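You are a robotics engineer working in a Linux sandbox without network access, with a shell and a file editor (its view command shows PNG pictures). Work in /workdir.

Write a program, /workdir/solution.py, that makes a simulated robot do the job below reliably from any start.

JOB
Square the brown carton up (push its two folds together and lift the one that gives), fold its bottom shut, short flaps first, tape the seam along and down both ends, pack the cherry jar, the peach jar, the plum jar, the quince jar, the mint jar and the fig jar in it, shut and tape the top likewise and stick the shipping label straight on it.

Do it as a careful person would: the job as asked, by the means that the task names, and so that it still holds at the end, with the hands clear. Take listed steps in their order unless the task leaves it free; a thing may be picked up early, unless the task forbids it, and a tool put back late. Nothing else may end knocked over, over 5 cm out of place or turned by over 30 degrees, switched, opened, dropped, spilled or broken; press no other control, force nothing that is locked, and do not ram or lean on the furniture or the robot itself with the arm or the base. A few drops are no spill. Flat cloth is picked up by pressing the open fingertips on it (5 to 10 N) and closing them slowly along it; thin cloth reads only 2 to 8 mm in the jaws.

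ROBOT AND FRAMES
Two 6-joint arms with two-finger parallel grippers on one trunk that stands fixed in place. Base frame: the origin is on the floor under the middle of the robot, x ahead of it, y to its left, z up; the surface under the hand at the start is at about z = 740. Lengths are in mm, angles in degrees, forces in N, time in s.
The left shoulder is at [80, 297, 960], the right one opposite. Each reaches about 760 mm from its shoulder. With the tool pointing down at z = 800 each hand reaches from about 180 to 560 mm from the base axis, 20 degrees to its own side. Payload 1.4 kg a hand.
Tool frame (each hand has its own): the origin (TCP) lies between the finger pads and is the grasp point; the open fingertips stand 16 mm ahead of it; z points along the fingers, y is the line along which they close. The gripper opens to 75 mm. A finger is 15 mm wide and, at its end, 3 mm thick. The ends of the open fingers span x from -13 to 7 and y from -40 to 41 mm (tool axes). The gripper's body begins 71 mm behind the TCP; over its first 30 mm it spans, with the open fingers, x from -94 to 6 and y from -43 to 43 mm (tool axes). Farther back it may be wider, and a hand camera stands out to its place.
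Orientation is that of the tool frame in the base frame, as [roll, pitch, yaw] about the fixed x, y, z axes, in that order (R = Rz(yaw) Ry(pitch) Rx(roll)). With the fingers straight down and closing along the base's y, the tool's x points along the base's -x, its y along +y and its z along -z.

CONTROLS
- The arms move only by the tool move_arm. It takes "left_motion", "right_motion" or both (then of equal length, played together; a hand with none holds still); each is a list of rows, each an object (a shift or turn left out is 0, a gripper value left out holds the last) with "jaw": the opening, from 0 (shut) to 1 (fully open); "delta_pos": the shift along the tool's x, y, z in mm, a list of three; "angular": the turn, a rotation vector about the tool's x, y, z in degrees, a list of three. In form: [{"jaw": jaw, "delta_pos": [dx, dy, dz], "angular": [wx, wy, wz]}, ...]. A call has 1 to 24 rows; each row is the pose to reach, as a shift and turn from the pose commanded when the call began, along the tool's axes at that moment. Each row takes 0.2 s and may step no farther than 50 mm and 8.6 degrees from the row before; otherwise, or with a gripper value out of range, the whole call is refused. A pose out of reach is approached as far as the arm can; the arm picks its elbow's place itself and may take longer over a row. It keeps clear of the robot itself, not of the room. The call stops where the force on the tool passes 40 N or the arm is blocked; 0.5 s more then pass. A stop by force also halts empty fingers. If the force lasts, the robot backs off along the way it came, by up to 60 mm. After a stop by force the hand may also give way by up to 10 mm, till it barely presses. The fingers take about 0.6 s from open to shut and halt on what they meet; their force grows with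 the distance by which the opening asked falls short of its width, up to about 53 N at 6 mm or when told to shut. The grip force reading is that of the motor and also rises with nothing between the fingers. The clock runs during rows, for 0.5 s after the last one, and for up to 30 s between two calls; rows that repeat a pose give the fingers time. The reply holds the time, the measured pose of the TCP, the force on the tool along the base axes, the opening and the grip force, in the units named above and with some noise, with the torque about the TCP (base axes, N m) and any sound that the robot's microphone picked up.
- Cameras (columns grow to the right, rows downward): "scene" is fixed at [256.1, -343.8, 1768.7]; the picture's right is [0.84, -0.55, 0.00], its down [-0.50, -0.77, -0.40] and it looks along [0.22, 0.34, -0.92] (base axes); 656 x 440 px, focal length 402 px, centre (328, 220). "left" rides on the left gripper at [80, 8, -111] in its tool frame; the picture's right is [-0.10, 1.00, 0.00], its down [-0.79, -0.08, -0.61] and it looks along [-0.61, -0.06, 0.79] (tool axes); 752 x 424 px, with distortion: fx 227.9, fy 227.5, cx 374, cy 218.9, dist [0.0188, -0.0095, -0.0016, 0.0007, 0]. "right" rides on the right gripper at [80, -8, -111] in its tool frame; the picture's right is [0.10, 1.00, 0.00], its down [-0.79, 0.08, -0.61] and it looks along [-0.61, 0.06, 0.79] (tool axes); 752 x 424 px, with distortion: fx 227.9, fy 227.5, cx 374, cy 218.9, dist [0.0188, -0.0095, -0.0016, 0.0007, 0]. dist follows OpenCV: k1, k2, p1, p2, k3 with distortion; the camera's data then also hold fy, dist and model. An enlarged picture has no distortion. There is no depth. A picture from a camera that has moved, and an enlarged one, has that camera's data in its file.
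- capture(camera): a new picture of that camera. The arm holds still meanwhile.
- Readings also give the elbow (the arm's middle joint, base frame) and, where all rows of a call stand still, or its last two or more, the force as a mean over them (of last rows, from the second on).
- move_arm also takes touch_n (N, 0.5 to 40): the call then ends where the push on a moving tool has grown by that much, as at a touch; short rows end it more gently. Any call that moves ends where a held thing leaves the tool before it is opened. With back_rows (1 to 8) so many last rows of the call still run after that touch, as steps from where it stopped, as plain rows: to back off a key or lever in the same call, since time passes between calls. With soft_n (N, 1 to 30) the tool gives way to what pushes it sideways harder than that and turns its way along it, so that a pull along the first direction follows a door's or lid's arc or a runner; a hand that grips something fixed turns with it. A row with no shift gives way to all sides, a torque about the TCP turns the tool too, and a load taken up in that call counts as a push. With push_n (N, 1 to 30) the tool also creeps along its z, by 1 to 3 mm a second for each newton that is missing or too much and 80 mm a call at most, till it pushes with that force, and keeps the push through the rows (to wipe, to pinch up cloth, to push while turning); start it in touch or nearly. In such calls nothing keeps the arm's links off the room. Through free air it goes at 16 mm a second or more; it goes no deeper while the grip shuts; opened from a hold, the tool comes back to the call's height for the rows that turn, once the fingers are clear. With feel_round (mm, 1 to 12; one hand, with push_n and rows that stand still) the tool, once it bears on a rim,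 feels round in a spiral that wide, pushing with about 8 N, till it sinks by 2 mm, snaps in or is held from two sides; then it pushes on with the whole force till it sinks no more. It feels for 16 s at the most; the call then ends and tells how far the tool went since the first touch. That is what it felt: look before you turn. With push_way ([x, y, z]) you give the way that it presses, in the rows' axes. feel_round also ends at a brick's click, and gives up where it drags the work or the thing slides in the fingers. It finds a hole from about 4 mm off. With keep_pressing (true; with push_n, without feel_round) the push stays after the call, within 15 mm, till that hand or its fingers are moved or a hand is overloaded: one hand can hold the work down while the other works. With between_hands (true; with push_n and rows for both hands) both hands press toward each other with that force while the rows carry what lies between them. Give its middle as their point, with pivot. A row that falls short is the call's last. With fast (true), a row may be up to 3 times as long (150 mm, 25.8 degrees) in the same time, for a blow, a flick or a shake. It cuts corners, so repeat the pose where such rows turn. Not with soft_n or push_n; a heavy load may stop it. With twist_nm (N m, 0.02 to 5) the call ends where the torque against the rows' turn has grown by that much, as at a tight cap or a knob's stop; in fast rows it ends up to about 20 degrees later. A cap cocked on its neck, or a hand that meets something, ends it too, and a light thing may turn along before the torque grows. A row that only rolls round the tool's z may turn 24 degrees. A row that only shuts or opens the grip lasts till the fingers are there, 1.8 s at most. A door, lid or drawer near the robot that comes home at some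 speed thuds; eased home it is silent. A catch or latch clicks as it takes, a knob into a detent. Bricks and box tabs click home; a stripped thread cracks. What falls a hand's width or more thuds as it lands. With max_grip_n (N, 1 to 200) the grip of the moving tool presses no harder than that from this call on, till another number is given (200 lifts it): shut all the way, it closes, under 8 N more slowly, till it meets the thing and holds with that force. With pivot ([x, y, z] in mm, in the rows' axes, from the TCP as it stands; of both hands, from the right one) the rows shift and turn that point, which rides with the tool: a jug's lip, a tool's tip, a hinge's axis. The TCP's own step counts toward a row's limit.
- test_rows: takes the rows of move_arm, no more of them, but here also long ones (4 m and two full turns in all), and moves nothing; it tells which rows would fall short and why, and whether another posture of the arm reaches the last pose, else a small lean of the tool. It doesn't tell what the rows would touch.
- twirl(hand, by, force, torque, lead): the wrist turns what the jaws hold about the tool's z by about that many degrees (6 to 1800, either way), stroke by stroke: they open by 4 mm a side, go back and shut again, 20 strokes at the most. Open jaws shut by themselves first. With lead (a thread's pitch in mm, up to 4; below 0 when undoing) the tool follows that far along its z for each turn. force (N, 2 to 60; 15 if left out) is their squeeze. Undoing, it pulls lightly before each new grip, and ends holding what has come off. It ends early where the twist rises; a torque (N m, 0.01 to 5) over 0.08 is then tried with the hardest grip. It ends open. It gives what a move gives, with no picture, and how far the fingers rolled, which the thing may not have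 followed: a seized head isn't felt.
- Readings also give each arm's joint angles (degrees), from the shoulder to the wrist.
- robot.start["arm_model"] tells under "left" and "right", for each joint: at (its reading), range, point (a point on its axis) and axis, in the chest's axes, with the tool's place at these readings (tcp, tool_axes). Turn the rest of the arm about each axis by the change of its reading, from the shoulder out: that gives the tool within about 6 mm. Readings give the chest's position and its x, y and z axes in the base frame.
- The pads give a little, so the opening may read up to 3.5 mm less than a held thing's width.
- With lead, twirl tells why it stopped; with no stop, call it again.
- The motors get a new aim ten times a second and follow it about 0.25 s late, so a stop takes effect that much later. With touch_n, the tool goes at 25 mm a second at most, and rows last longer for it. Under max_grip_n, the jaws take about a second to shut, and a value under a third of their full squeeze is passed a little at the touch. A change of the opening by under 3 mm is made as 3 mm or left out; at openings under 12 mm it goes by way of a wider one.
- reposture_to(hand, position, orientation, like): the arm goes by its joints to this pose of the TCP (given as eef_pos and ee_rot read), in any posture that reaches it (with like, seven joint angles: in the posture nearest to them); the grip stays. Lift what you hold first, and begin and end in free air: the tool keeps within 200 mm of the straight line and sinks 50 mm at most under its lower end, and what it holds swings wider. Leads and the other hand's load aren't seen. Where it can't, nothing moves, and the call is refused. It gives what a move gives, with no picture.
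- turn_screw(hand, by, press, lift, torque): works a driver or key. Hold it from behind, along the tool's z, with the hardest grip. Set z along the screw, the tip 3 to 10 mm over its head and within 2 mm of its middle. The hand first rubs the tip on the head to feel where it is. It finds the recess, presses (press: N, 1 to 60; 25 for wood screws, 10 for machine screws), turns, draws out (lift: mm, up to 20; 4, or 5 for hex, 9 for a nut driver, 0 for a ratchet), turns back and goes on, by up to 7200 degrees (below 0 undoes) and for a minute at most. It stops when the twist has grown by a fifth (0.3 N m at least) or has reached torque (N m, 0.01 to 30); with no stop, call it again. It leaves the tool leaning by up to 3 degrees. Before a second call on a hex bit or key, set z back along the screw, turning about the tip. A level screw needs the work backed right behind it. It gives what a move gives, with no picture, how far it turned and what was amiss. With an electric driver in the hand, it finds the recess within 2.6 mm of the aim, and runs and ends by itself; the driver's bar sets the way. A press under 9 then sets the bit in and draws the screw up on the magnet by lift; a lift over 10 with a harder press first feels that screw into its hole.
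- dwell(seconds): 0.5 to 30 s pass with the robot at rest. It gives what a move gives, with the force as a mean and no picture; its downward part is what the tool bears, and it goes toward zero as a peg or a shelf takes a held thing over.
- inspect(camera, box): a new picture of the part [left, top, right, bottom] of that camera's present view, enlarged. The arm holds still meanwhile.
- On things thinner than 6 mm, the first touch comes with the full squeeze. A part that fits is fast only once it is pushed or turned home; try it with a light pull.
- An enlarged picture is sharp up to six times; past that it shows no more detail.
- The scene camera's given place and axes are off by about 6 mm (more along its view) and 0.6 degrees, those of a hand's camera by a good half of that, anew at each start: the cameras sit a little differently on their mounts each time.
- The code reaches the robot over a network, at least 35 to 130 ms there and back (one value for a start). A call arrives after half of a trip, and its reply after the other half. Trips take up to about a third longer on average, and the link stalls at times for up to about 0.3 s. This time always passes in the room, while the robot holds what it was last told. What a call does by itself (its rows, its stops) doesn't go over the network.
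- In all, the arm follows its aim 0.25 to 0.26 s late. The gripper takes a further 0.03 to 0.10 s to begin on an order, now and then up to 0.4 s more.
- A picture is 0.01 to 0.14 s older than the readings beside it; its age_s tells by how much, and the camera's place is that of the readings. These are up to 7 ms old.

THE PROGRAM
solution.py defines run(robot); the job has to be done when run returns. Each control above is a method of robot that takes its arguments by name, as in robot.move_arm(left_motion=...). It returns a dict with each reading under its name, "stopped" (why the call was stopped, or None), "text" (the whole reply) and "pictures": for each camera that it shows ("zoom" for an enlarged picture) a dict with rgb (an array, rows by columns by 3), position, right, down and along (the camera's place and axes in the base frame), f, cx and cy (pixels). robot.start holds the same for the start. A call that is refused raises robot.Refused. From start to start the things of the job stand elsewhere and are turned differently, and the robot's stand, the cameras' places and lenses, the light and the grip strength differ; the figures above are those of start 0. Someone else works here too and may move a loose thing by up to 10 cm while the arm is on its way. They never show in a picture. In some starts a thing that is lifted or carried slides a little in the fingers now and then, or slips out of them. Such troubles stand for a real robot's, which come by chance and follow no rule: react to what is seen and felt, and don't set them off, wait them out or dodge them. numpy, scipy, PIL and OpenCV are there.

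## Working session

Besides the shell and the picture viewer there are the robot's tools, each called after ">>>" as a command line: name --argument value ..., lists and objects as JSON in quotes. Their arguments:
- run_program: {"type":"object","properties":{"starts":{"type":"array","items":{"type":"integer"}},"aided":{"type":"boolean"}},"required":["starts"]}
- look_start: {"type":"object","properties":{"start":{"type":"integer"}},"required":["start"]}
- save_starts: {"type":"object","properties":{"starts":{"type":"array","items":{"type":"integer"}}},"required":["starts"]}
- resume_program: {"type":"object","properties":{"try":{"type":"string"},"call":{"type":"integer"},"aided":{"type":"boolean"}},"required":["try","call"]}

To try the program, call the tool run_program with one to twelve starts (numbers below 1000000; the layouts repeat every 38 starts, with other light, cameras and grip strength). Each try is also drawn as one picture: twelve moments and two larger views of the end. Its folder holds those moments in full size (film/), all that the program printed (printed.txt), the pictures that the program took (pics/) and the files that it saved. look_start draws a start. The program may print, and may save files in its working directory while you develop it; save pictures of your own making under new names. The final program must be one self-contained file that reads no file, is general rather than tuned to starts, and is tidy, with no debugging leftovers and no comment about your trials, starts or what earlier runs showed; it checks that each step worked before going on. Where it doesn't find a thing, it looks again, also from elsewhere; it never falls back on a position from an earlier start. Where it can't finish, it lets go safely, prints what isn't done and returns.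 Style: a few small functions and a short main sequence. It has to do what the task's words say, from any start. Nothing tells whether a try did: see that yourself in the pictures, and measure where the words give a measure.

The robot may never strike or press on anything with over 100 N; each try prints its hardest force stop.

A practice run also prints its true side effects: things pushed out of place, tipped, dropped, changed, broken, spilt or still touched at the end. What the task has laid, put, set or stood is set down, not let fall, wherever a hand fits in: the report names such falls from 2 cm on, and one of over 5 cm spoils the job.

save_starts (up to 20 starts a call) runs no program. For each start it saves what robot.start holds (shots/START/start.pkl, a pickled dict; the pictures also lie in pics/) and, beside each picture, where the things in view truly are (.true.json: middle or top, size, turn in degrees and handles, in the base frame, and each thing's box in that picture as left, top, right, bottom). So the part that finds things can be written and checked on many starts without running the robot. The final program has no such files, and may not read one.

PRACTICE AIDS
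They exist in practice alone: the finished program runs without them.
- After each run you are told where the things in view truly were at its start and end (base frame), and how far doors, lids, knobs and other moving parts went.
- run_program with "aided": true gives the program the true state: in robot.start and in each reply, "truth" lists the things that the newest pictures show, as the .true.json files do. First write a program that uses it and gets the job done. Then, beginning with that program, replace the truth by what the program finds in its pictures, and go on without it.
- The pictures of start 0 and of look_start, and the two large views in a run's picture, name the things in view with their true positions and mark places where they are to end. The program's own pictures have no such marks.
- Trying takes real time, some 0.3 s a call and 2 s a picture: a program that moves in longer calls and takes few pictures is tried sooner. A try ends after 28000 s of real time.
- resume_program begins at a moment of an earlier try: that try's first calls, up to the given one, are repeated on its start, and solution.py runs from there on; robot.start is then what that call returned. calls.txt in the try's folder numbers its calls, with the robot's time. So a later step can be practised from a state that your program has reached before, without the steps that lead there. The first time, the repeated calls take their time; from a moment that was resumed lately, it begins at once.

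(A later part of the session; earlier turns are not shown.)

```bash
cd /workdir/src; cat fetch.py shift.py main.py
```

```text
# ---------------------------------------------------------------- picking up and putting down

def locate(cell, side, thing):
    """Finds a thing anew from where the hand is, else from elsewhere."""
    for distance in (None, 330, 420):
        view = cell.look(side, vec(*thing.state[:2], TABLE + 40), distance) if distance else cell.view(side)
        if cell.room.renew([view], thing):
            return
    raise Trouble(f'the {thing.name} was not found')


def take(cell, side, thing, choose):
    """Picks a thing up with the grip that choose gives for its present place. Returns the tool's pose in the thing's frame."""
    arm = cell.arm[side]
    for _ in range(4):
        T = choose()
        cell.travel(side, raised(T, 70), jaw=thing.opening)
        grip = inv(thing.pose()) @ T
        locate(cell, side, thing)
        if norm(gap(cell.goal(side), raised(thing.pose() @ grip, 70))[:3]) < 12:
            T = thing.pose() @ grip
            cell.go(side, raised(T, 40), T, step=14, hold=1)
            grip = grip @ nudged(np.eye(4), gap(np.eye(4), inv(T) @ arm.true()) * (1, 0, 1, 0, 1, 0))
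            if abs(cell.grip(side, 0) - thing.width) > 6:
                raise Trouble(f'the {thing.name} is not in the fingers')
            cell.load(side, thing, grip)
            cell.go(side, raised(T, 12), step=8)
            return grip
    raise Trouble(f'the {thing.name} does not keep still')


def check_gun(cell):
    """Finds out how the gun has shifted in the fingers. Returns whether it could be seen."""
    arm, view = cell.arm[RIGHT], cell.view(RIGHT)
    gun, states = HeldGun(arm.true(), arm.grip), spread((20, 0, 0, 36), (2, 1, 1, 2))
    borne, shown = contrast([view], gun, np.array([gun.pose(state) for state in states]) @ inv(gun.pose()), (2, 4))
    gun.state = states[(borne / (shown + 20)).argmax()]
    change, _, support = refine(view, gun, np.diag(np.r_[5, 3, 2, 6, np.zeros(48)] ** 2), reaches=(14, 10, 6, 4, 3, 2, 2))
    cell.fit = gun.state + change[:4], support
    if support > 0.6:
        cell.room.lifted.remove(arm.thing)
        cell.load(RIGHT, arm.thing, inv(gun.pose(gun.state + change[:4])) @ gun.tool)
    return support > 0.6


def put(cell, side, place):
    """Sets what the hand holds down at this x, y and yaw."""
    arm = cell.arm[side]
    cell.travel(side, raised(placed(*place) @ arm.grip, 22))
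    if arm.thing is cell.room.gun:
        check_gun(cell)
    T = placed(*place) @ arm.grip
    cell.go(side, raised(T, 12), step=10)
    cell.go(side, raised(T, -1), step=5, hold=1)
    cell.release(side, place, arm.thing.opening)
    cell.go(side, raised(T, 70), step=18)


def jar_grips(side, spot, leans):
    azimuth = bearing(spot[:2] - SHOULDER[side][:2])
    ways = [(lean, yaw) for lean in leans for yaw in (range(-105, 106, 15) if lean == 0 else (-25, 0, 25))]
    return [pose((*spot[:2], TABLE + 55 - lean / 8), rot(Z, azimuth + yaw) @ rot(Y, -lean) @ DOWN) for lean, yaw in ways], np.array(ways)


def jar_grip(cell, side, jar, leans=(0, 15, 30, 40, 50, 57, 64)):
    """The best grip on a jar, upright if that can be, and its ease."""
    grips, ways = jar_grips(side, jar.state, leans)
    best, ease = cell.easiest(side, [[T, raised(T, 70)] for T in grips], [jar], 68, ways[:, 0] / 10 + np.abs(ways[:, 1]) / 100, 9)
    return grips[best], ease


def astray(spots, spare=0):
    """How far jars at these spots are from the store left of the work, where the left hand can take them from above."""
    reach = norm(spots[..., :2] - SHOULDER[LEFT][:2], axis=-1)
    return np.maximum(315 + 2 * spare - spots[..., 1], 0) / 3 + np.maximum(reach + spare - 445, 0)


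def store_jar(cell, side):
    """Sets the jar in this hand down in the store, or as far toward it as the hand can."""
    jar, grip = cell.arm[side].thing, cell.arm[side].grip
    spots = grid(np.arange(240, 640, 15), np.arange(-100, 600 if side == LEFT else 140, 15), range(-75, 76, 15))
    spots[:, 2] -= bearing(grip[:3, 1]) - 90
    spots[:, 2] += bearing((spots - SHOULDER[side]).T)
    costs = astray(spots, 15) / 8 - np.minimum(spots[:, 1], 540) / 150 - spots[:, 0] / 300
    place, ease = cell.best_place(spots, TABLE, [(side, grip), (side, raised(grip, 70))], np.vstack([disc(0, 0, 30, 27), 30 * Z]), [jar], disc(0, 0, 0, 25), costs, 68, 9)
    put(cell, side, place if ease > 2 else jar.state)
    jar.moves += 1


def clear_jars(cell):
    """Stores the jars that stand in the way of the work or too far off to be packed."""
    while True:
        strays = [jar for jar in cell.room.jars if jar.moves < 3 and (astray(jar.state) > 0 or jar_grip(cell, LEFT, jar, (0,))[1] < 1)]
        eases = {(side, jar): min(jar_grip(cell, side, jar)[1], 7) - 5 * (side == RIGHT) - 3 * jar.moves + astray(jar.state) / 500 for side in SIDES for jar in strays}
        if not eases:
            return
        side, jar = max(eases, key=eases.get)
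        cell.rest(OTHER[side])
        take(cell, side, jar, lambda: jar_grip(cell, side, jar)[0])
        store_jar(cell, side)


# The gun is moved with the hand's camera toward its butt, but can only be worked with the camera toward its roller.
CARRY_GRIPS = [pose((-125 + lean, -27, 23), rot(Y, -lean) @ DOWN) for lean in (20, 10, 0)]
WORK_GRIP = pose((-75.5, -27, 25), rot(Y, -25) @ DOWN @ rot(Z, 180))


def take_gun(cell, grips, *places):
    """Takes the gun by the one of these grips that best suits where it lies and these other places."""
    gun = cell.room.gun

    def choose():
        options = [[raised(G @ grip, h) for G in (gun.pose(), *places) for h in (0, 70)] for grip in grips]
        return options[cell.easiest(RIGHT, options, [gun, cell.room.gun_home], 55, np.arange(len(grips)) / 2, 8)[0]][0]

    return take(cell, RIGHT, gun, choose)


def gun_park(cell, grips):
    """A place for the gun off to the right that suits these grips and the working grip."""
    gun, spots = cell.room.gun, grid(np.arange(200, 620, 15), np.arange(-660, -150, 15), range(-180, 180, 10))
    costs = np.maximum(at(frames(spots), gun.outline())[..., 1].max(1) + 400, 0) / 15
    needs = [(RIGHT, raised(grip, h)) for grip in grips + [WORK_GRIP] for h in (0, 70)]
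    return cell.best_place(spots, TABLE, needs, gun.outline(), [gun], disc(0, 0, 0, 60), costs, 55, 12)[0]


def park_gun(cell):
    """Lays the gun out of the way, turned so that it can be taken for work."""
    grip = take_gun(cell, CARRY_GRIPS)
    cell.room.gun_park = gun_park(cell, [grip])
    put(cell, RIGHT, cell.room.gun_park)
    cell.rest(RIGHT)


def return_gun(cell):
    home = cell.room.gun_home
    take_gun(cell, CARRY_GRIPS, home.pose())
    put(cell, RIGHT, home.state)
    cell.rest()


# ---------------------------------------------------------------- moving the carton

OUT = np.array([-Y, X, Y, -X])
HUG_SPOT = vec(5, 0, 16)


def level(carton):
    """The level frame at the carton's middle that all work on it is given in."""
    return placed(*carton.state[:3], carton.pose()[2, 3])


def shell(carton):
    """Points on the carton in its level frame, and on the ground that it needs to turn on."""
    points = skin(*carton.bounds()) @ carton.axes.T
    return np.vstack([points, disc(0, 0, points[:, 2].min(), min(norm(points[:, :2], axis=1).max(), 135))])


def drags():
    """Holds with a fingertip of each hand pressed on the flat carton."""
    return [{side: pose((0, 0, 0), rot(Z, a)) @ touching((0, k * min(108 / (abs(sincos(a)[0]) + 0.01), 130), 5 - k), rot(X, -22 * k) @ rot(Y, -lean) @ DOWN)
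             for side, k in SIGN.items()} for a in (-80, -60, -40, -20, 0, 20, 40) for lean in (5, 22)]


def pinch(carton, k, lean):
    return pose((76.7 - 0.7 * carton.state[4 + k]) * OUT[k] + 88 * Z, rot(Y, -lean) @ DOWN)


def pinches(carton):
    """Holds on one of the long flaps that stand up."""
    return [{side: pinch(carton, k, lean)} for k in (0, 2) if abs(carton.state[4 + k]) < 25 for side in SIDES for lean in (10, 25, 38)]


def hugs(carton, yaws=(0, 90)):
    """Holds between both hands' fingertips on the middle of two walls; the wrists stand back by the swings."""
    return [{side: pose((0, 0, 0), rot(Z, yaw)) @ held(k * (115.5 if yaw else 80.5) * Y, rot(Y, swing) @ frame(-0.72 * k * Y - 0.69 * Z, -X) @ rot(Y, -7), HUG_SPOT)
             for (side, k), swing in zip(SIGN.items(), swings)} for yaw in yaws for swings in ((-62, -40), (-55, -48), (-45, -58), (-35, -35), (-15, -15))]


def drag(cell, hold, path):
    for side, T in hold.items():
        cell.travel(side, raised(path[0] @ T, 30), jaw=0)
    confirm(cell)
    cell.press({side: path[0] @ T for side, T in hold.items()}, dict.fromkeys(hold, -7 * Z))
    cell.move({side: path[0] @ T for side, T in hold.items()}, push={side: 4 * unit((path[-1] @ T - path[0] @ T)[:3, 3] + 1e-6) - 7 * Z for side, T in hold.items()})
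    cell.move({side: [F @ T for F in path] for side, T in hold.items()}, step=12, hold=2)
    cell.lift(40, *hold)


def carry(cell, hold, path):
    (side, T), = hold.items()
    cell.travel(side, raised(path[0] @ T, 70), jaw=40)
    confirm(cell)
    cell.go(side, path[0] @ T, step=15)
    cell.grip(side, 0)
    cell.go(side, *[raised(F @ T, 3) for F in path], path[-1] @ T, step=15)
    for _ in range(3):
        cell.go(side, push=cell.arm[side].push + 0.3 * cell.arm[side].behind() * (1, 1, 0), hold=1)
    cell.go(side, push=0 * Z, hold=1)
    cell.grip(side, 30)
    cell.go(side, raised(cell.goal(side), 70))


def backed(T, off):
    """The hold T, this much farther from the carton's middle."""
    return pose(off * unit(at(T, HUG_SPOT))) @ T


def hug(cell, hold, path):
    def both(places, off=0, force=0, **options):
        cell.move({side: [F @ backed(T, off) for F in places] for side, T in hold.items()},
                  push={side: -force * places[-1][:3, :3] @ unit(at(T, HUG_SPOT)) for side, T in hold.items()}, **options)

    for side, T in hold.items():
        cell.travel(side, path[0] @ backed(T, 35), jaw=0)
        cell.arm[side].spot = HUG_SPOT
    confirm(cell)
    both(path[:1], 3, step=10)
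    both(path[:1] * 4, force=15)
    both(path, force=15, step=15)
    both(path[-1:] * 4)
    both(path[-1:], 35, step=10)
    for arm in cell.arm.values():
        arm.unload()


def carton_place(cell, needs, body, z, feet, spots=None):
    """The best place near the carton's present one for these needs, and its ease."""
    carton = cell.room.carton
    if spots is None:
        spots = grid(np.arange(270, 600, 15), np.arange(-200, 201, 20), np.arange(-112.5, 38, 7.5) + 60 * carton.axes[2, 1].round())
    costs = norm(spots[:, :2] - carton.state[:2], axis=1) / 80 + np.abs(spots[:, 2] - carton.state[2]) / 30
    return cell.best_place(spots, z, needs, body, [carton], feet, costs)


def footing(carton):
    return 0.9 * skin(*carton.bounds()) @ carton.axes.T


def plan_shift(cell, holds, needs, body, then=()):
    """The hold that takes the carton to the best place for the needs and for these further moves: hold, path and ease."""
    carton, F, plans = cell.room.carton, level(cell.room.carton), []
    for hold in holds:
        near = [(side, P) for side, T in hold.items() for P in (T, raised(T, 70), backed(T, 35))]
        first = min(cell.ease(side, F @ T, [carton]) for side, T in near)
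        if first > 1:
            held_needs = near + [(side, move @ T) for side, T in hold.items() for move in then]
            place, ease = carton_place(cell, needs + held_needs, body, F[2, 3], footing(carton))
            plans.append((min(ease, first + 6), hold, place))
    if not plans:
        raise Trouble('no hand can move the carton')
    ease, hold, place = max(plans, key=lambda plan: plan[0])
    return hold, list(frames(np.linspace(carton.state[:3], place, 9), F[2, 3])), ease


def bring(cell, needs, body=np.zeros((0, 3)), enough=7):
    """Moves the carton until the hands' needs, and these points of what they carry, fit where it stands. Returns its level frame."""
    carton = cell.room.carton
    for tries_left in (3, 2, 1, 0):
        ease = carton_place(cell, needs, np.vstack([body, 0 * Z]), level(carton)[2, 3], footing(carton), carton.state[None, :3])[1]
        if ease > enough or not tries_left:
            break
        mover, holds = (drag, drags()) if carton.state[3] > 172 else (carry, pinches(carton)) if pinches(carton) else (hug, hugs(carton))
        hold, path, better = plan_shift(cell, holds, needs, np.vstack([body, shell(carton)]))
        if better < ease + 2 or better < 2 < ease:
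            break
        mover(cell, hold, path)
        carton.state[:3] = *path[-1][:2, 3], bearing(path[-1][:3, 0])
        see_carton(cell)
    if ease < 0:
        raise Trouble('there is no room to work on the carton')
    return level(carton)


def resting(F, points):
    """The pose F, raised or lowered until the lowest of these points in it is on the table."""
    return raised(F, TABLE - at(F, points)[:, 2].min())


def tip_over(cell):
    """Turns the carton a quarter turn away from the robot between both hands."""
    carton = cell.room.carton
    points, height = corners(*carton.bounds()) @ carton.axes.T, level(carton)[2, 3]

    def tumble(share):
        return raised(resting(pose((-50 * share, 0, 0), rot(Y, 90 * share)), points), 6 + 16 * np.sin(np.pi * share) ** 0.5 - height)

    body = np.vstack([at(tumble(share), shell(carton)) for share in (0, 0.3, 0.6, 1)])
    hold, path, ease = plan_shift(cell, hugs(carton, (0,)), [], body, [tumble(0.5), tumble(1), raised(tumble(1), 30)])
    if ease < 0:
        raise Trouble('there is no room to turn the carton over')
    start, end = path[-1], path[-1] @ tumble(1)
    axes, state = rot(Y, 90) @ carton.axes, np.r_[end[:2, 3], bearing(end[:3, 1]) - 90, carton.state[3:]]
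    if axes[2, 2] < -0.5:
        axes, state[3:] = np.eye(3), (180 - state[3], *state[[8, 11, 10, 9, 4, 7, 6, 5]])
    carton.else_forms = [(carton.axes, np.r_[start[:2, 3], bearing(start[:3, 0]), carton.state[3:]]), (axes, state)]
    hug(cell, hold, [path[0], *[raised(F, 6) for F in path], *[start @ tumble(share) for share in np.linspace(0.05, 1, 20)], raised(end, -4)])
    carton.axes, carton.state = carton.else_forms.pop()
    see_carton(cell)


def turn_over(cell):
    for _ in range(4):
        if cell.room.carton.state[8] < 45:
            tip_over(cell)
    if cell.room.carton.state[8] < 45:
        raise Trouble('the carton does not turn over')


# ---------------------------------------------------------------- the job

STEPS = [survey, clear_jars, park_gun, square_up, fold_bottom_shorts, fold_bottom_longs, tape_seam, turn_over,
         pack_jars, fold_top_shorts, fold_top_longs, tape_seam, stick_label, return_gun]


def back_off(cell, side):
    """Lets a hand's push go, and takes the hand out of the work."""
    arm = cell.arm[side]
    ways = [raised(arm.true() @ pose((0, 0, -back)), up) for back, up in ((10, 60), (40, 30), (50, 0), (0, 0))]
    with suppress(Trouble):
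        cell.go(side, arm.true(), push=0 * Z, jaw=None if arm.thing or arm.width < 1 else arm.width + 20, hold=2)
        cell.go(side, max(ways, key=lambda T: min(margin(side, T), 2)), step=15)


def let_go(cell):
    """Gets both hands clear and empty."""
    lost = {side: arm.thing for side, arm in cell.arm.items() if arm.thing and abs(arm.width - arm.thing.width) > 8}
    for side in lost:
        T = cell.arm[side].true() @ inv(cell.arm[side].grip)
        cell.release(side, (*T[:2, 3], bearing(T[:3, 0])), 40)
    for side in SIDES:
        back_off(cell, side)
    for side, arm in cell.arm.items():
        if side in lost:
            locate(cell, side, lost[side])
        elif isinstance(arm.thing, Jar):
            store_jar(cell, side)
        elif arm.thing:
            put(cell, side, arm.thing.state)
        arm.unload()


def attempt(cell, step, tries=10):
    """Does a step; after a trouble it clears up and tries again. Returns whether the step was done."""
    for k in range(tries):
        try:
            if k:
                let_go(cell)
            if k and cell.room.gun_home:
                see_carton(cell)
            step(cell)
            return True
        except (Trouble, cell.robot.Refused) as trouble:
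            print(f'{step.__name__}: {trouble}')
    return False


def run(robot):
    cell = Cell(robot)
    for k, step in enumerate(STEPS):
        if not attempt(cell, step):
            attempt(cell, let_go, 2)
            print('not done:', ', '.join(left.__name__ for left in STEPS[k:]))
            return
```

```bash
cd /workdir/src; cat square.py fold.py; tail -20 /workdir/runs/093_start8/printed.txt | cut -c1-200; tail -5 /workdir/runs/093_start8/calls.txt | cut -c1-200
```

```text
# ---------------------------------------------------------------- squaring the carton
# The flat carton's level frame has x along the tube and y toward the fold that lies on the table.

HOOK_Y, HOOK_JAW, HOOK_BEND, FLAP_SET = -80, 56, 42, 20


def flap_axes(bend):
    """The tool along the near long flap of the upper wall, when that is bent out this far."""
    return rot(Y, bend) @ rot(Z, 22) @ frame(X, -Y)


def on_flap(rise, bend=HOOK_BEND, radius=32):
    """The fingertips on that flap, this far from its crease, when the short walls have risen by this angle."""
    s, c = sincos(rise)
    return held(vec(-46, HOOK_Y + 150 * (1 - c), 150 * s - 0.9) - radius * rot(Y, bend) @ X, flap_axes(bend))


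def lifting(rise):
    """The same with the hand nearly level, so that the upper wall is kept level by the fingers' faces and not by their friction."""
    return on_flap(rise, np.interp(rise, (2, 17, 60, 100), (HOOK_BEND, FLAP_SET, FLAP_SET, HOOK_BEND)))


def lower_tip(jaw=HOOK_JAW):
    return vec(7, jaw / 2 + 3, 16)


def under_flap(x, height, jaw=HOOK_JAW):
    """The lower fingertip before that flap, with its lowest edge at this height above the table."""
    return held((x, HOOK_Y, height - 6.1), flap_axes(HOOK_BEND), lower_tip(jaw))


def lying(F, rise):
    """The carton's axes and state when it lies in the frame F with its short walls risen by this angle."""
    return Carton.LYING, vec(*at(F, 75 * (1 - sincos(rise)[1]) * Y)[:2], bearing(F[:3, 0]), 180 - rise, *[0] * 6, -FLAP_SET, 0)


def fold_stop(off=0, height=0):
    return touching((-65, 194 + off, height - 6.1), rot(X, -32) @ DOWN)


HOLD_DOWN = touching((26, 4, 6), rot(X, -30) @ rot(Y, -6) @ DOWN)


def skim(cell, F):
    """Feels for the table with the lower fingertip, and glides that just above it to under the flap. Returns the frame as felt."""
    arm, rise = cell.arm[RIGHT], 0
    arm.spot = lower_tip()
    cell.go(RIGHT, F @ under_flap(-150, 9), step=12)
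    F = raised(F, cell.touch_down(RIGHT, F @ under_flap(-150, 0), range(2, -14, -3)))
    cell.go(RIGHT, F @ under_flap(-154, 8), F @ under_flap(-148, 6), step=3)
    for x in (-141, -134, -128, -122, -116):
        cell.go(RIGHT, F @ under_flap(x, 4.5 + rise), step=3)
        rise += 0.5 * (arm.behind()[2] - rise) + 2 * (arm.force()[2] < -5)
    return F


def hook_flap(cell):
    """Holds the flat carton down with the left hand, while the right one gets under the upper flap's overhang, lifts it and pinches it."""
    F = bring(cell, [(LEFT, HOLD_DOWN), (RIGHT, under_flap(-145, 0)), (RIGHT, under_flap(-145, 40)), (RIGHT, on_flap(2))], enough=4)
    cell.travel(LEFT, raised(F @ HOLD_DOWN, 30), jaw=0)
    cell.travel(RIGHT, F @ under_flap(-140, 40), jaw=HOOK_JAW)
    confirm(cell)
    cell.press({LEFT: F @ HOLD_DOWN}, {LEFT: -22 * Z - 3 * F[:3, 0]})
    G = skim(cell, F)
    cell.room.carton.else_forms = [lying(F, 2)]
    for bend, radius, jaw in zip((4, 9, 16, 24, 32, 40, 47, 47, 47), (68, 68, 68, 68, 67, 64, 58, 48, 38), (56, 56, 56, 56, 49, 42, 35, 28, 22)):
        spring, R, cell.arm[RIGHT].spot = min(bend / 2.5, 6), rot(Y, bend), lower_tip(jaw)
        x, _, height = vec(-48, 0, 6.5) - radius * R @ X
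        cell.go(RIGHT, G @ under_flap(x, height, jaw), jaw=jaw, push=G[:3, :3] @ R @ (2 + spring, 0, spring), step=3)
    cell.arm[RIGHT].unload()
    cell.go(RIGHT, G @ on_flap(2), jaw=0, push=0 * Z, step=3, hold=3)
    cell.lift(40, LEFT)
    return G


def catch_flap(cell, rise):
    """Pinches that flap again when the tube already lies partly open."""
    F = placed(*cell.room.carton.state[:3], TABLE + 6.1) @ pose(75 * (sincos(rise)[1] - 1) * Y)
    cell.travel(RIGHT, F @ pose(-80 * rot(Y, FLAP_SET) @ X) @ lifting(rise), jaw=36)
    cell.go(RIGHT, F @ lifting(rise), step=10)
    cell.grip(RIGHT, 0)
    return F


def check_flap_held(cell):
    if cell.arm[RIGHT].width < 1:
        raise Trouble('the flap is not in the fingers')


def open_tube(cell, F, first):
    """Pushes the folds together and lifts the one that gives, from its first rise on past square, so that the walls spring back to it."""
    carton = cell.room.carton
    needs = [(RIGHT, lifting(rise)) for rise in (2, 17, 45, 90, 120, 140)] + [(LEFT, fold_stop()), (LEFT, fold_stop(25, 40))]
    body = np.vstack([skin((-121, -185, -6), (121, 185, 6)), skin((-121, 180, 40), (121, 320, 150))])
    place, _ = carton_place(cell, needs, body, F[2, 3], skin((-110, -165, -6), (110, 165, -6)))
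    path = frames(np.linspace((*F[:2, 3], bearing(F[:3, 0])), place, 5), F[2, 3])
    F, shifted = path[-1], path[-1] @ pose(6 * Y)

    def lift(rises, left, down, **options):
        cell.go(RIGHT, *[shifted @ lifting(max(rise, first)) for rise in rises], push=left * F[:3, 1] - down * Z, **options)
        check_flap_held(cell)

    check_flap_held(cell)
    cell.travel(LEFT, REST[LEFT])
    carton.else_forms = [lying(F, rise) for rise in (2, 15, 30, 45, 60, 75, 90)]
    cell.go(RIGHT, *path @ lifting(first), step=15, hold=2)
    carton.state[:3] = lying(F, first)[1][:3]
    cell.travel(LEFT, F @ fold_stop(12, 30))
    cell.press({LEFT: [F @ fold_stop(8, 4), F @ fold_stop(0, 0)]}, {LEFT: -8 * Z})
    lift([2], 6, 0, step=3)
    lift(range(5, 31, 3), 6, 0)
    lift((35, 40, 45, 50), 5, 0.5)
    if cell.arm[RIGHT].behind() @ F[:3, 1] > 16:
        lift(range(45, 1, -4), 0, 0)
        raise Trouble('the walls do not give')
    lift(range(55, 106, 5), 3, 2)
    lift([110], 1, 6, step=5)
    cell.go(LEFT, F @ fold_stop(30, 10), F @ fold_stop(130, 110), push=0 * Z)
    cell.go(LEFT, *sweep(LEFT, cell.goal(LEFT), held(SHOULDER[LEFT], rot(Z, 30), SHOULDER[LEFT]) @ REST[LEFT]), step=45)
    lift(range(115, 141, 5), 0, 7)
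    cell.call('dwell', seconds=8)
    lift(range(135, 89, -5), 0, 0)
    return shifted


def stand_up(cell, F):
    """Lifts the open tube by its flap, and stands it on its far end with that flap toward the right hand."""
    carton, points = cell.room.carton, corners((-121.3, -113.5, -78.5), (121.3, 113.5, 78.5))
    grip = pose((0, -75, -72.4)) @ on_flap(90, FLAP_SET, 38)
    upright = pose((0, 0, 0), rot(Z, -90) @ rot(Y, 90)) @ grip
    carton.state, carton.axes = vec(*F[:2, 3], -45, 90, -FLAP_SET, *[0] * 7), np.eye(3)
    needs = [(side, raised(T, height)) for side, T in ((RIGHT, upright), (LEFT, pinch(carton, 2, 25))) for height in (0, 70)]
    carton.state[:3], _ = carton_place(cell, needs, shell(carton), level(carton)[2, 3], footing(carton))
    T = level(carton) @ upright
    way = sweep(RIGHT, raised(cell.goal(RIGHT), 80), raised(T, 20))
    cell.go(RIGHT, *[raised(resting(P @ inv(grip), points), 20) @ grip for P in [cell.goal(RIGHT)] + way], step=18)
    cell.touch_down(RIGHT, T, range(10, -16, -4))
    cell.grip(RIGHT, 30)
    cell.go(RIGHT, T @ pose((0, 0, -40)), raised(T @ pose((0, 0, -40)), 35))


def square_up(cell):
    carton = cell.room.carton
    if carton.axes[2, 2] < 0.5:
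        rise = min(180 - carton.state[3], 90)
        stand_up(cell, open_tube(cell, catch_flap(cell, rise) if rise > 8 else hook_flap(cell), rise))
        see_carton(cell)
    if carton.axes[2, 2] < 0.5 or abs(carton.state[3] - 90) > 12:
        raise Trouble('the carton does not stand square')


# ---------------------------------------------------------------- folding the flaps

def flap_point(k, bend, off, radius):
    """A point this far off the outer face of flap k when it is bent in."""
    s, c = sincos(bend)
    crease = 111.75 * OUT[k] + 42 * Z if k % 2 else 76.75 * OUT[k] + 46 * Z
    return crease + radius * (c * Z - s * OUT[k]) + (CARD / 2 + 1 + off) * (c * OUT[k] + s * Z)


def on_short(k, bend, off=0):
    R = rot(Y, OUT[k, 0] * np.interp(bend, (0, 90, 150), (38, 35, 20))) @ frame(-Z, OUT[k])
    return held(flap_point(k, bend, off, 52), R, (np.interp(bend, (0, 60, 130), (-10, -2, 7)), 0, 16))


def on_long(k, bend, off=0, along=-50):
    return held(flap_point(k, bend, off, 57) + along * X, rot(X, -OUT[k, 1] * np.interp(bend, (0, 90), (28, 32))) @ rot(Y, -31) @ DOWN)


def on_first_long(k, bend, off=0):
    return on_long(k, bend, off, -70)


def across_shorts(height, reach=55):
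    """The fingers' sloping edge lying level over the gap between the short flaps."""
    s, c = sincos(40)
    return held((-reach, 20, height), frame(-s * X - c * Z, Z), (-10, 0, 16))


SHORTS, LONGS = {LEFT: 3, RIGHT: 1}, {LEFT: 2, RIGHT: 0}
SHORT_NEEDS = [(side, T) for side, k in SHORTS.items() for T in (raised(on_short(k, 0, 18), 30), on_short(k, 0, 18), on_short(k, 60), on_short(k, 135))]
LONG_NEEDS = [(side, on_long(k, bend, off)) for side, k in LONGS.items() for bend, off in ((0, 18), (90, 0))]
FIRST_LONG_NEEDS = [(RIGHT, across_shorts(46)), (RIGHT, across_shorts(130, 30)), (LEFT, on_first_long(0, 0, 18)), (LEFT, on_first_long(0, 90))]


def face_flaps(cell, F, finger, flaps):
    """Brings each hand's fingertips to its flap (flaps: side to k) as that stands."""
    bends = cell.room.carton.state[4:8]
    for side, k in flaps.items():
        cell.travel(side, raised(F @ finger(k, bends[k], 18), 30), jaw=0)
    confirm(cell)
    cell.move({side: [F @ finger(k, bends[k], off) for off in (15, 0)] for side, k in flaps.items()}, step=10)


def fold(cell, F, finger, flaps, bends):
    """Folds the flaps in through these bends, pushing harder or softer as the fingertips trail or lead."""
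    forces = {side: max(norm(cell.arm[side].push), 3) for side in flaps}
    for bend in bends:
        s, c = sincos(bend)
        ways = {side: F[:3, :3] @ (-c * OUT[k] - s * Z) for side, k in flaps.items()}
        cell.move({side: F @ finger(k, bend) for side, k in flaps.items()}, step=7, push={side: forces[side] * ways[side] for side in flaps})
        for side, k in flaps.items():
            forces[side] = np.clip(forces[side] + 0.4 * cell.arm[side].behind() @ ways[side], 0, 18)
            cell.room.carton.state[4 + k] = max(cell.room.carton.state[4 + k], 0.6 * (bend - 8.5))
    if max(cell.arm[side].behind() @ ways[side] for side in flaps) > 15:
        raise Trouble('a flap jams')


def leave_flaps(cell, F, finger, flaps, bend):
    """Gives the creases time to set, then lets the flaps spring back from this bend."""
    cell.call('dwell', seconds=10)
    rest = 0.64 * (bend - 8.5)
    cell.move({side: [F @ finger(k, b) for b in np.linspace(bend, rest, 4)[1:]] + [F @ finger(k, min(rest - 8, 65), 25)] for side, k in flaps.items()},
              step=12, push=dict.fromkeys(flaps, 0 * Z))
    cell.move({side: raised(cell.goal(side), 50) for side in flaps})
    cell.room.carton.state[4:8][list(flaps.values())] = rest


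def check_flaps(cell, flaps, unfolded=0):
    """Makes sure that these flaps have not sprung back to where they stood."""
    views, carton = see_carton(cell), cell.room.carton
    if likelier(views, carton, flaps, unfolded) > 15:
        carton.state[4:8][list(flaps)] = unfolded
        raise Trouble('the flaps do not stay down')


def fold_shorts(cell, F, bend):
    face_flaps(cell, F, on_short, SHORTS)
    fold(cell, F, on_short, SHORTS, np.linspace(cell.room.carton.state[[5, 7]].min(), bend, 14)[1:])
    leave_flaps(cell, F, on_short, SHORTS, bend)


def fold_bottom_shorts(cell):
    """They are pressed far into the empty carton, so that they stay down by themselves."""
    fold_shorts(cell, bring(cell, SHORT_NEEDS), 138)
    check_flaps(cell, (1, 3))


def fold_bottom_longs(cell):
    F = bring(cell, LONG_NEEDS + TAPE_NEEDS + list(hugs(cell.room.carton)[0].items()), TAPE_BODY)
    face_flaps(cell, F, on_long, LONGS)
    fold(cell, F, on_long, LONGS, np.linspace(cell.room.carton.state[[4, 6]].min(), 90, 10)[1:])
    leave_flaps(cell, F, on_long, LONGS, 90)
    check_flaps(cell, (0, 2))


def fold_top_shorts(cell):
    """They rise again over the jars, so the right hand holds them down until the first long flap is over them."""
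    F, first = bring(cell, SHORT_NEEDS + FIRST_LONG_NEEDS), {LEFT: 0}
    fold_shorts(cell, F, 108)
    check_flaps(cell, (1, 3))
    F = level(cell.room.carton)
    cell.travel(RIGHT, F @ across_shorts(135))
    cell.go(RIGHT, F @ across_shorts(72), step=12)
    cell.arm[RIGHT].spot = vec(-50, 0, -18)
    cell.go(RIGHT, F @ across_shorts(46), step=5, push=-8 * Z)
    face_flaps(cell, F, on_first_long, first)
    fold(cell, F, on_first_long, first, (10, 20, 30, 40))
    cell.go(RIGHT, F @ across_shorts(70), F @ across_shorts(135, 30), push=0 * Z, step=12)
    cell.arm[RIGHT].unload()
    cell.rest(RIGHT)
    fold(cell, F, on_first_long, first, (50, 60, 70, 80, 90))
    leave_flaps(cell, F, on_first_long, first, 90)
    cell.room.carton.state[[5, 7]] = 88
    check_flaps(cell, (0,))


def fold_top_longs(cell):
    """The right hand presses the first one down, and so holds the carton, while the left one folds the second."""
    F = bring(cell, LONG_NEEDS + TAPE_NEEDS, TAPE_BODY)
    face_flaps(cell, F, on_long, LONGS)
    fold(cell, F, on_long, {RIGHT: 0}, np.linspace(cell.room.carton.state[4], 90, 5)[1:])
    cell.go(RIGHT, push=-18 * Z)
    fold(cell, F, on_long, {LEFT: 2}, np.linspace(cell.room.carton.state[6], 90, 10)[1:])
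    leave_flaps(cell, F, on_long, LONGS, 90)
    check_flaps(cell, (0, 2))
43 85.0 s capture
44 88.5 s move_arm
45 88.6 s capture
46 94.2 s move_arm
47 95.2 s move_arm
```

```bash
cd /workdir/src; cat dev.py w.py x8.py; tail -c 600 /workdir/runs/093_start8/printed.txt; cat /workdir/runs/093_start8/log.txt; ls /workdir/runs/093_start8 /workdir/runs/093_start2
```

```text
# ======== dev wrapper
import pickle, base64, sys, traceback, types, zlib, io, time as _time
np.set_printoptions(precision=1, suppress=True, linewidth=220)
RIPS = 0; TRIES = 4; D = types.SimpleNamespace(n=0, now={}, scene=None, shots=0, cell=None)
def log(*a):
    t = ' '.join(str(x) for x in a)
    for _ in range(3): t = t.replace('. ', ' ').replace('.]', ']').replace('  ', ' ').replace('[ ', '[')
    with open('log.txt', 'a') as f: f.write(t + '\n')
def truth(): return {t['name'].replace('brown carton ', ''): t for t in D.now.get('truth', [])}
_call = Rig.call
def _c(self, name, **a):
    D.n += 1
    r = _call(self, name, **a)
    D.now.update({k: v for k, v in r.items() if k != 'pictures'})
    if 'heard' in r.get('text', ''):
        h = r['text'][r['text'].index('heard'):].split('\n')[0]
        if RIPS or 'rip' not in h or 'snap' in h: log(f'   [{D.n}] {h[:90]}')
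    if r.get('stopped') or 'out of reach' in r.get('text', ''): log(f'   [{D.n}] STOP', (r['stopped'] or '')[:85], [l[:200] for l in r['text'].split('\n') if 'reach' in l])
    return r
Rig.call = _c
def show(tag='', sides=SIDES):
    out = f'   [{D.n}] {tag}'
    for s in sides:
        A = D.cell.arm[s]; T = A.true(); d = gap(A.goal, T); d[:3] = -A.behind()
        out += f' | {s[0]} {at(T, A.spot).round()} off {d[:3].round()} P{A.force().round()} w{A.width}'
    log(out)
def snap(name, P=None, r=230, cam='scene'):
    if P is None: p = D.cell.call('capture', camera=cam)['pictures'][cam]
    else:
        sc = D.scene; d = np.asarray(P, float) - sc['position']; z = d @ sc['along']
        u, v, h = sc['cx'] + sc['f'] * (d @ sc['right']) / z, sc['cy'] + sc['f'] * (d @ sc['down']) / z, r * sc['f'] / z
        p = D.cell.call('inspect', camera='scene', box=[int(x) for x in (max(0, u - 1.49 * h), max(0, v - h), min(655, u + 1.49 * h), min(439, v + h))])['pictures']['zoom']
    cv2.imwrite(f'{name}.jpg', p['rgb'][:, :, ::-1])
NOM = {'left wall': (111.5,0,0), 'right wall': (-111.5,0,0), 'front wall': (0,-76.5,0), 'back wall': (0,76.5,0)}
for _w in list(NOM):
    for _e, _s in (('top', 1), ('bottom', -1)): NOM[_w.split()[0] + f' {_e} flap'] = NOM[_w][:2] + (_s * (42 if _w[0] in 'lr' else 46),)
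def box(name):
    c = D.cell.room.carton; snap(name, vec(*c.state[:2], 830)); t = truth(); out = ''
    if 'brown carton' in t: t['front wall'] = t['brown carton']
    ks = [k for k in NOM if k in t]
    if len(ks) > 3 and c.state[3] < 172:
        a = np.array([NOM[k] for k in ks], float); b = np.array([t[k]['pivot' if 'flap' in k else 'centre'] for k in ks])
        Rm = Rotation.align_vectors(b - b.mean(0), a - a.mean(0))[0].as_matrix(); p = b.mean(0) - Rm @ a.mean(0)
        out = f'true {p.round()} az {wrapped(bearing(Rm[:, 1]) - 90 + 45, 180) - 45:.0f} up {Rm[2, 2]:.2f}'
    log(f'   [{D.n}] {name}', 'est', c.state[:8].round(), 'sup', getattr(D, 'sup', [])[-3:], out, ' '.join(sorted(''.join(w[0] for w in k.split()) + ':%.0f' % v['now'] for k, v in t.items() if 'now' in v)))
_view = Cell.view
def _v(self, side):
    v = _view(self, side); D.views = (getattr(D, 'views', []) + [v])[-4:]; return v
Cell.view = _v
def dump_views(name):
    for k, v in enumerate(getattr(D, 'views', [])):
        im = np.clip(v.rgb[:, :, ::-1] * np.where(v.clear, 1, .6)[..., None], 0, 255).astype(np.uint8)
        for t in D.cell.room.things():
            o = Outline(v, t, t.state, 7)
            if o.shown.any():
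                u, z = v.project(o.points)
                for j in np.flatnonzero(o.shown & (z > 20)): cv2.circle(im, tuple(np.clip(u[j], -9, 2000).round().astype(int).tolist()), 1, (0, 255, 0) if o.rim[j] else (255, 255, 0), -1)
        cv2.imwrite(f'{name}{k}.jpg', im)
class _P(pickle.Pickler):
    def persistent_id(self, o):
        return o.__name__ if isinstance(o, type) and o.__name__ in globals() and globals()[o.__name__] is o and o.__module__ == Cell.__module__ else None
class _U(pickle.Unpickler):
    def persistent_load(self, n): return globals()[n]
def mark(k):
    f = io.BytesIO(); _P(f).dump(({a: b for a, b in D.cell.__dict__.items() if a != 'robot'}, D.scene, D.n)); open(f'mark{k}.pkl', 'wb').write(f.getvalue())
_best = Cell.best_place
def _b(self, spots, *a, **k):
    r = _best(self, spots, *a, **k); D.plans = getattr(D, 'plans', []) + [(len(spots) == 1, r)]; return r
Cell.best_place = _b
def _wrap(name, before=None, after=None):
    f = globals()[name]
    def g(*a, **k):
        if before: before(*a, **k)
        r = f(*a, **k)
        if after: after(r, *a, **k)
        return r
    g.__name__ = name; globals()[name] = g
_wrap('plan_shift', after=lambda r, *a, **k: log('   shift', list(r[0]), 'to', r[1][-1][:2, 3].round(), round(bearing(r[1][-1][:3, 0])), 'ease %.0f' % r[2]))
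_wrap('bring', after=lambda r, *a, **k: log('   at', D.cell.room.carton.state[:3].round(), 'ease %.0f' % [p for p in D.plans if p[0]][-1][1][1]))
_wrap('put', before=lambda cell, side, place: log('   put', cell.arm[side].thing.name, side[0], cell.arm[side].thing.state.round(), '->', np.round(place), 'w', cell.arm[side].width))
_wrap('likelier', after=lambda r, views, carton, flaps, bend: log('   likelier', flaps, bend, round(r)))
_wrap('check_gun', after=lambda r, cell: _gun(cell))
def _gun(cell):
    a = cell.arm[RIGHT]; t = truth().get('red tape gun'); d = t and 'handles' in t and (a.true() @ inv(a.grip))[:3, :3].T @ (vec(*t['centre']) - t['handles'][0])
    log('   gun in hand', cell.fit[0].round(1), round(cell.fit[1], 2), 'rest pitch', t and 'handles' in t and np.round(-np.degrees(np.arctan2(d[2], d[0])), 1), t and 'handles' in t and at(inv(a.true() @ inv(a.grip)), t['handles'][0]).round())
def _keep(v):
    return dict({k: getattr(v, k) for k in ('tool', 'faults', 'mount', 'lens')}, side=v.arm.side, fault=v.arm.fault, clear=zlib.compress(np.packbits(v.clear)), at=v.at)
_vi = View.__init__
def _vinit(self, arm, other, picture): _vi(self, arm, other, picture); self.at = picture['position']
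View.__init__ = _vinit
_refind = refind
def refind(views, thing, wide=False):
    before = thing.state.copy(); r = _refind(views, thing, wide); D.sup = getattr(D, 'sup', []) + [round(float(r), 2)]
    with open('refind.pkl', 'ab') as f: pickle.dump(dict(n=D.n, by=traceback.extract_stack()[-2].name, name=thing.name, axes=getattr(thing, 'axes', None), before=before, after=thing.state.copy(), found=r, truth=truth(), views=[_keep(v) for v in views]), f)
    return r
def _trouble(cell):
    e = sys.exc_info(); D.k = getattr(D, 'k', 0) + 1
    log('TROUBLE', D.k, str(e[1])[:50], ' < '.join(f'{f.name}:{f.lineno}' for f in traceback.extract_tb(e[2])[:0:-1] if f.name not in ('g', '_m', 'move', 'go', 'grip', 'press'))); show(); box(f'tr{D.k}'); dump_views(f'v{D.k}_')
    any(w in str(e[1]) for w in ('jar', 'gun', 'held', 'label')) and log('   truth', {k.split()[0 if 'jar' in k else -1]: np.round(v['centre']).tolist() for k, v in truth().items() if ('jar' in k or 'gun' in k or 'label' in k) and 'centre' in v})
def print(*a): _trouble(D.cell) if sys.exc_info()[0] else log(*a)
def run(robot):
    cell = D.cell = Cell(robot); first = 0
    if STATE and robot.start['time_s'] > 1:
        sts = [(k, *_U(io.BytesIO(zlib.decompress(base64.b64decode(b)))).load()) for k, b in STATE.values()]
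        first, st, D.scene, D.n = min(sts, key=lambda e: sum(norm(gap(e[1]['arm'][s].reading, cell.arm[s].reading)) for s in SIDES)); cell.__dict__.update(st); cell.room.kept = cell.room.kept or []; cell.room.carton.__dict__.setdefault('else_forms', [])
    else: D.scene = {k: v for k, v in robot.start['pictures']['scene'].items() if k != 'rgb'}
    for k, step in list(enumerate(STEPS))[first:LAST + 1]:
        mark(k); t0 = _time.process_time(); log(f'== {k} {step.__name__} call {D.n} t {D.now.get("time_s", 0):.0f}')
        try:
            step = globals()[step.__name__]
            assert attempt(cell, step, TRIES)
        except Exception as e:
            log('FAILED', repr(e), ' < '.join(f'{f.name}:{f.lineno}' for f in traceback.extract_tb(sys.exc_info()[2])[:0:-1])); show(); box('fail'); mark(99); return
        if k > 2: box(f's{k}')
        if k == 0: r = cell.room; log('   c', r.carton.state[:3].round(), 'b', r.board and r.board.state.round(), 'g', r.gun.state.round(), 'l', r.label.state.round(), 'edge', round(400 - r.inland(vec(400, 0, 0))), [j.state[:2].round().tolist() for j in r.jars])
    mark(LAST + 1); log(f'== {LAST + 1} end call {D.n} t {D.now.get("time_s", 0):.0f}')

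TRIES=5
_dt = draw_tape
def draw_tape(cell, F):
    D.r = []; _dt(cell, F); log('   tape', *D.r)
_roll = roll
def roll(cell, F, *stops, push=(0, 0), step=6):
    r = _roll(cell, F, *stops, push=push, step=step)
    a=cell.arm[RIGHT]; G=inv(F)@a.true()@inv(a.grip)
    if any(push) and (len(stops) != 2): D.r.append(f"{at(G,ROLLER).round()}P{(F[:3,:3].T@a.force())@unit((push[0],0,push[1])):.0f}r{cell.heard.count('rip')}")
    return r
_lift = Rig.lift
def _l(self, h, *s):
    _lift(self, h, *s)
    if traceback.extract_stack()[-2].name == 'tape_seam':
        snap(f'q{D.n}', vec(*self.room.carton.state[:2],830), 200); z = [v['centre'][2] for k, v in truth().items() if 'wall' in k]
        if np.ptp(z) > 3 or min(abs(max(z) - 861), abs(max(z) - 787.5)) > 3: log('   BOX HANGS', z)
Rig.lift = _l

TRIES=1
def tbox():
    t = truth()
    if 'brown carton' in t: t['front wall'] = t['brown carton']
    ks = [k for k in NOM if k in t]
    a = np.array([NOM[k] for k in ks], float); b = np.array([t[k]['pivot' if 'flap' in k else 'centre'] for k in ks])
    Rm = Rotation.align_vectors(b - b.mean(0), a - a.mean(0))[0].as_matrix()
    return pose(b.mean(0) - Rm @ a.mean(0), Rm)
_mv = Rig.move
def _m(self, paths, *a, **k):
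    names = [f.name for f in traceback.extract_stack()]
    if 'both' in names and len(paths[LEFT]) > 20:
        n = len(paths[LEFT]); B0 = None
        for lo, hi in zip([0] + list(range(n - 21, n, 4)), list(range(n - 21, n, 4)) + [n]):
            _mv(self, {s: p[lo:hi] for s, p in paths.items()}, *a, **dict(k, push=k['push'] if lo == 0 else None))
            snap(f'm{D.n:04d}', vec(*self.room.carton.state[:2], 830), 260); B = tbox()
            if B0 is None: B0, H0 = B, {s: self.arm[s].true() for s in SIDES}
            low = at(B, corners((-113,-78,-48),(113,78,121)))[:, 2].min() - TABLE
            log(f'  [{D.n}] box', B[:3, 3].round(), 'turned', gap(B0, B)[3:].round(), 'low %.0f' % low, *[f'| {s[0]} turned {gap(H0[s], A.true())[3:].round()} in box {at(inv(B), at(A.true(), HUG_SPOT)).round()} off {-A.behind().round()} P{A.force().round()}' for s, A in self.arm.items()])
    else: _mv(self, paths, *a, **k)
Rig.move = _m
== 0 survey call 0 t 0
/workdir/runs/093_start2:
calls.txt
fail.jpg
film
film.png
log.txt
mark0.pkl
mark1.pkl
mark2.pkl
mark3.pkl
mark4.pkl
mark5.pkl
mark6.pkl
mark7.pkl
mark99.pkl
pics
printed.txt
q347.jpg
refind.pkl
s3.jpg
s4.jpg
s5.jpg
s6.jpg
solution.py
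tr1.jpg
tr2.jpg
tr3.jpg
tr4.jpg
tr5.jpg
tr6.jpg
tr7.jpg
tr8.jpg
v1_0.jpg
v1_1.jpg
v1_2.jpg
v1_3.jpg
v2_0.jpg
v2_1.jpg
v2_2.jpg
v2_3.jpg
v3_0.jpg
v3_1.jpg
v3_2.jpg
v3_3.jpg
v4_0.jpg
v4_1.jpg
v4_2.jpg
v4_3.jpg
v5_0.jpg
v5_1.jpg
v5_2.jpg
v5_3.jpg
v6_0.jpg
v6_1.jpg
v6_2.jpg
v6_3.jpg
v7_0.jpg
v7_1.jpg
v7_2.jpg
v7_3.jpg
v8_0.jpg
v8_1.jpg
v8_2.jpg
v8_3.jpg

/workdir/runs/093_start8:
calls.txt
film
film.png
log.txt
mark0.pkl
pics
printed.txt
solution.py
```

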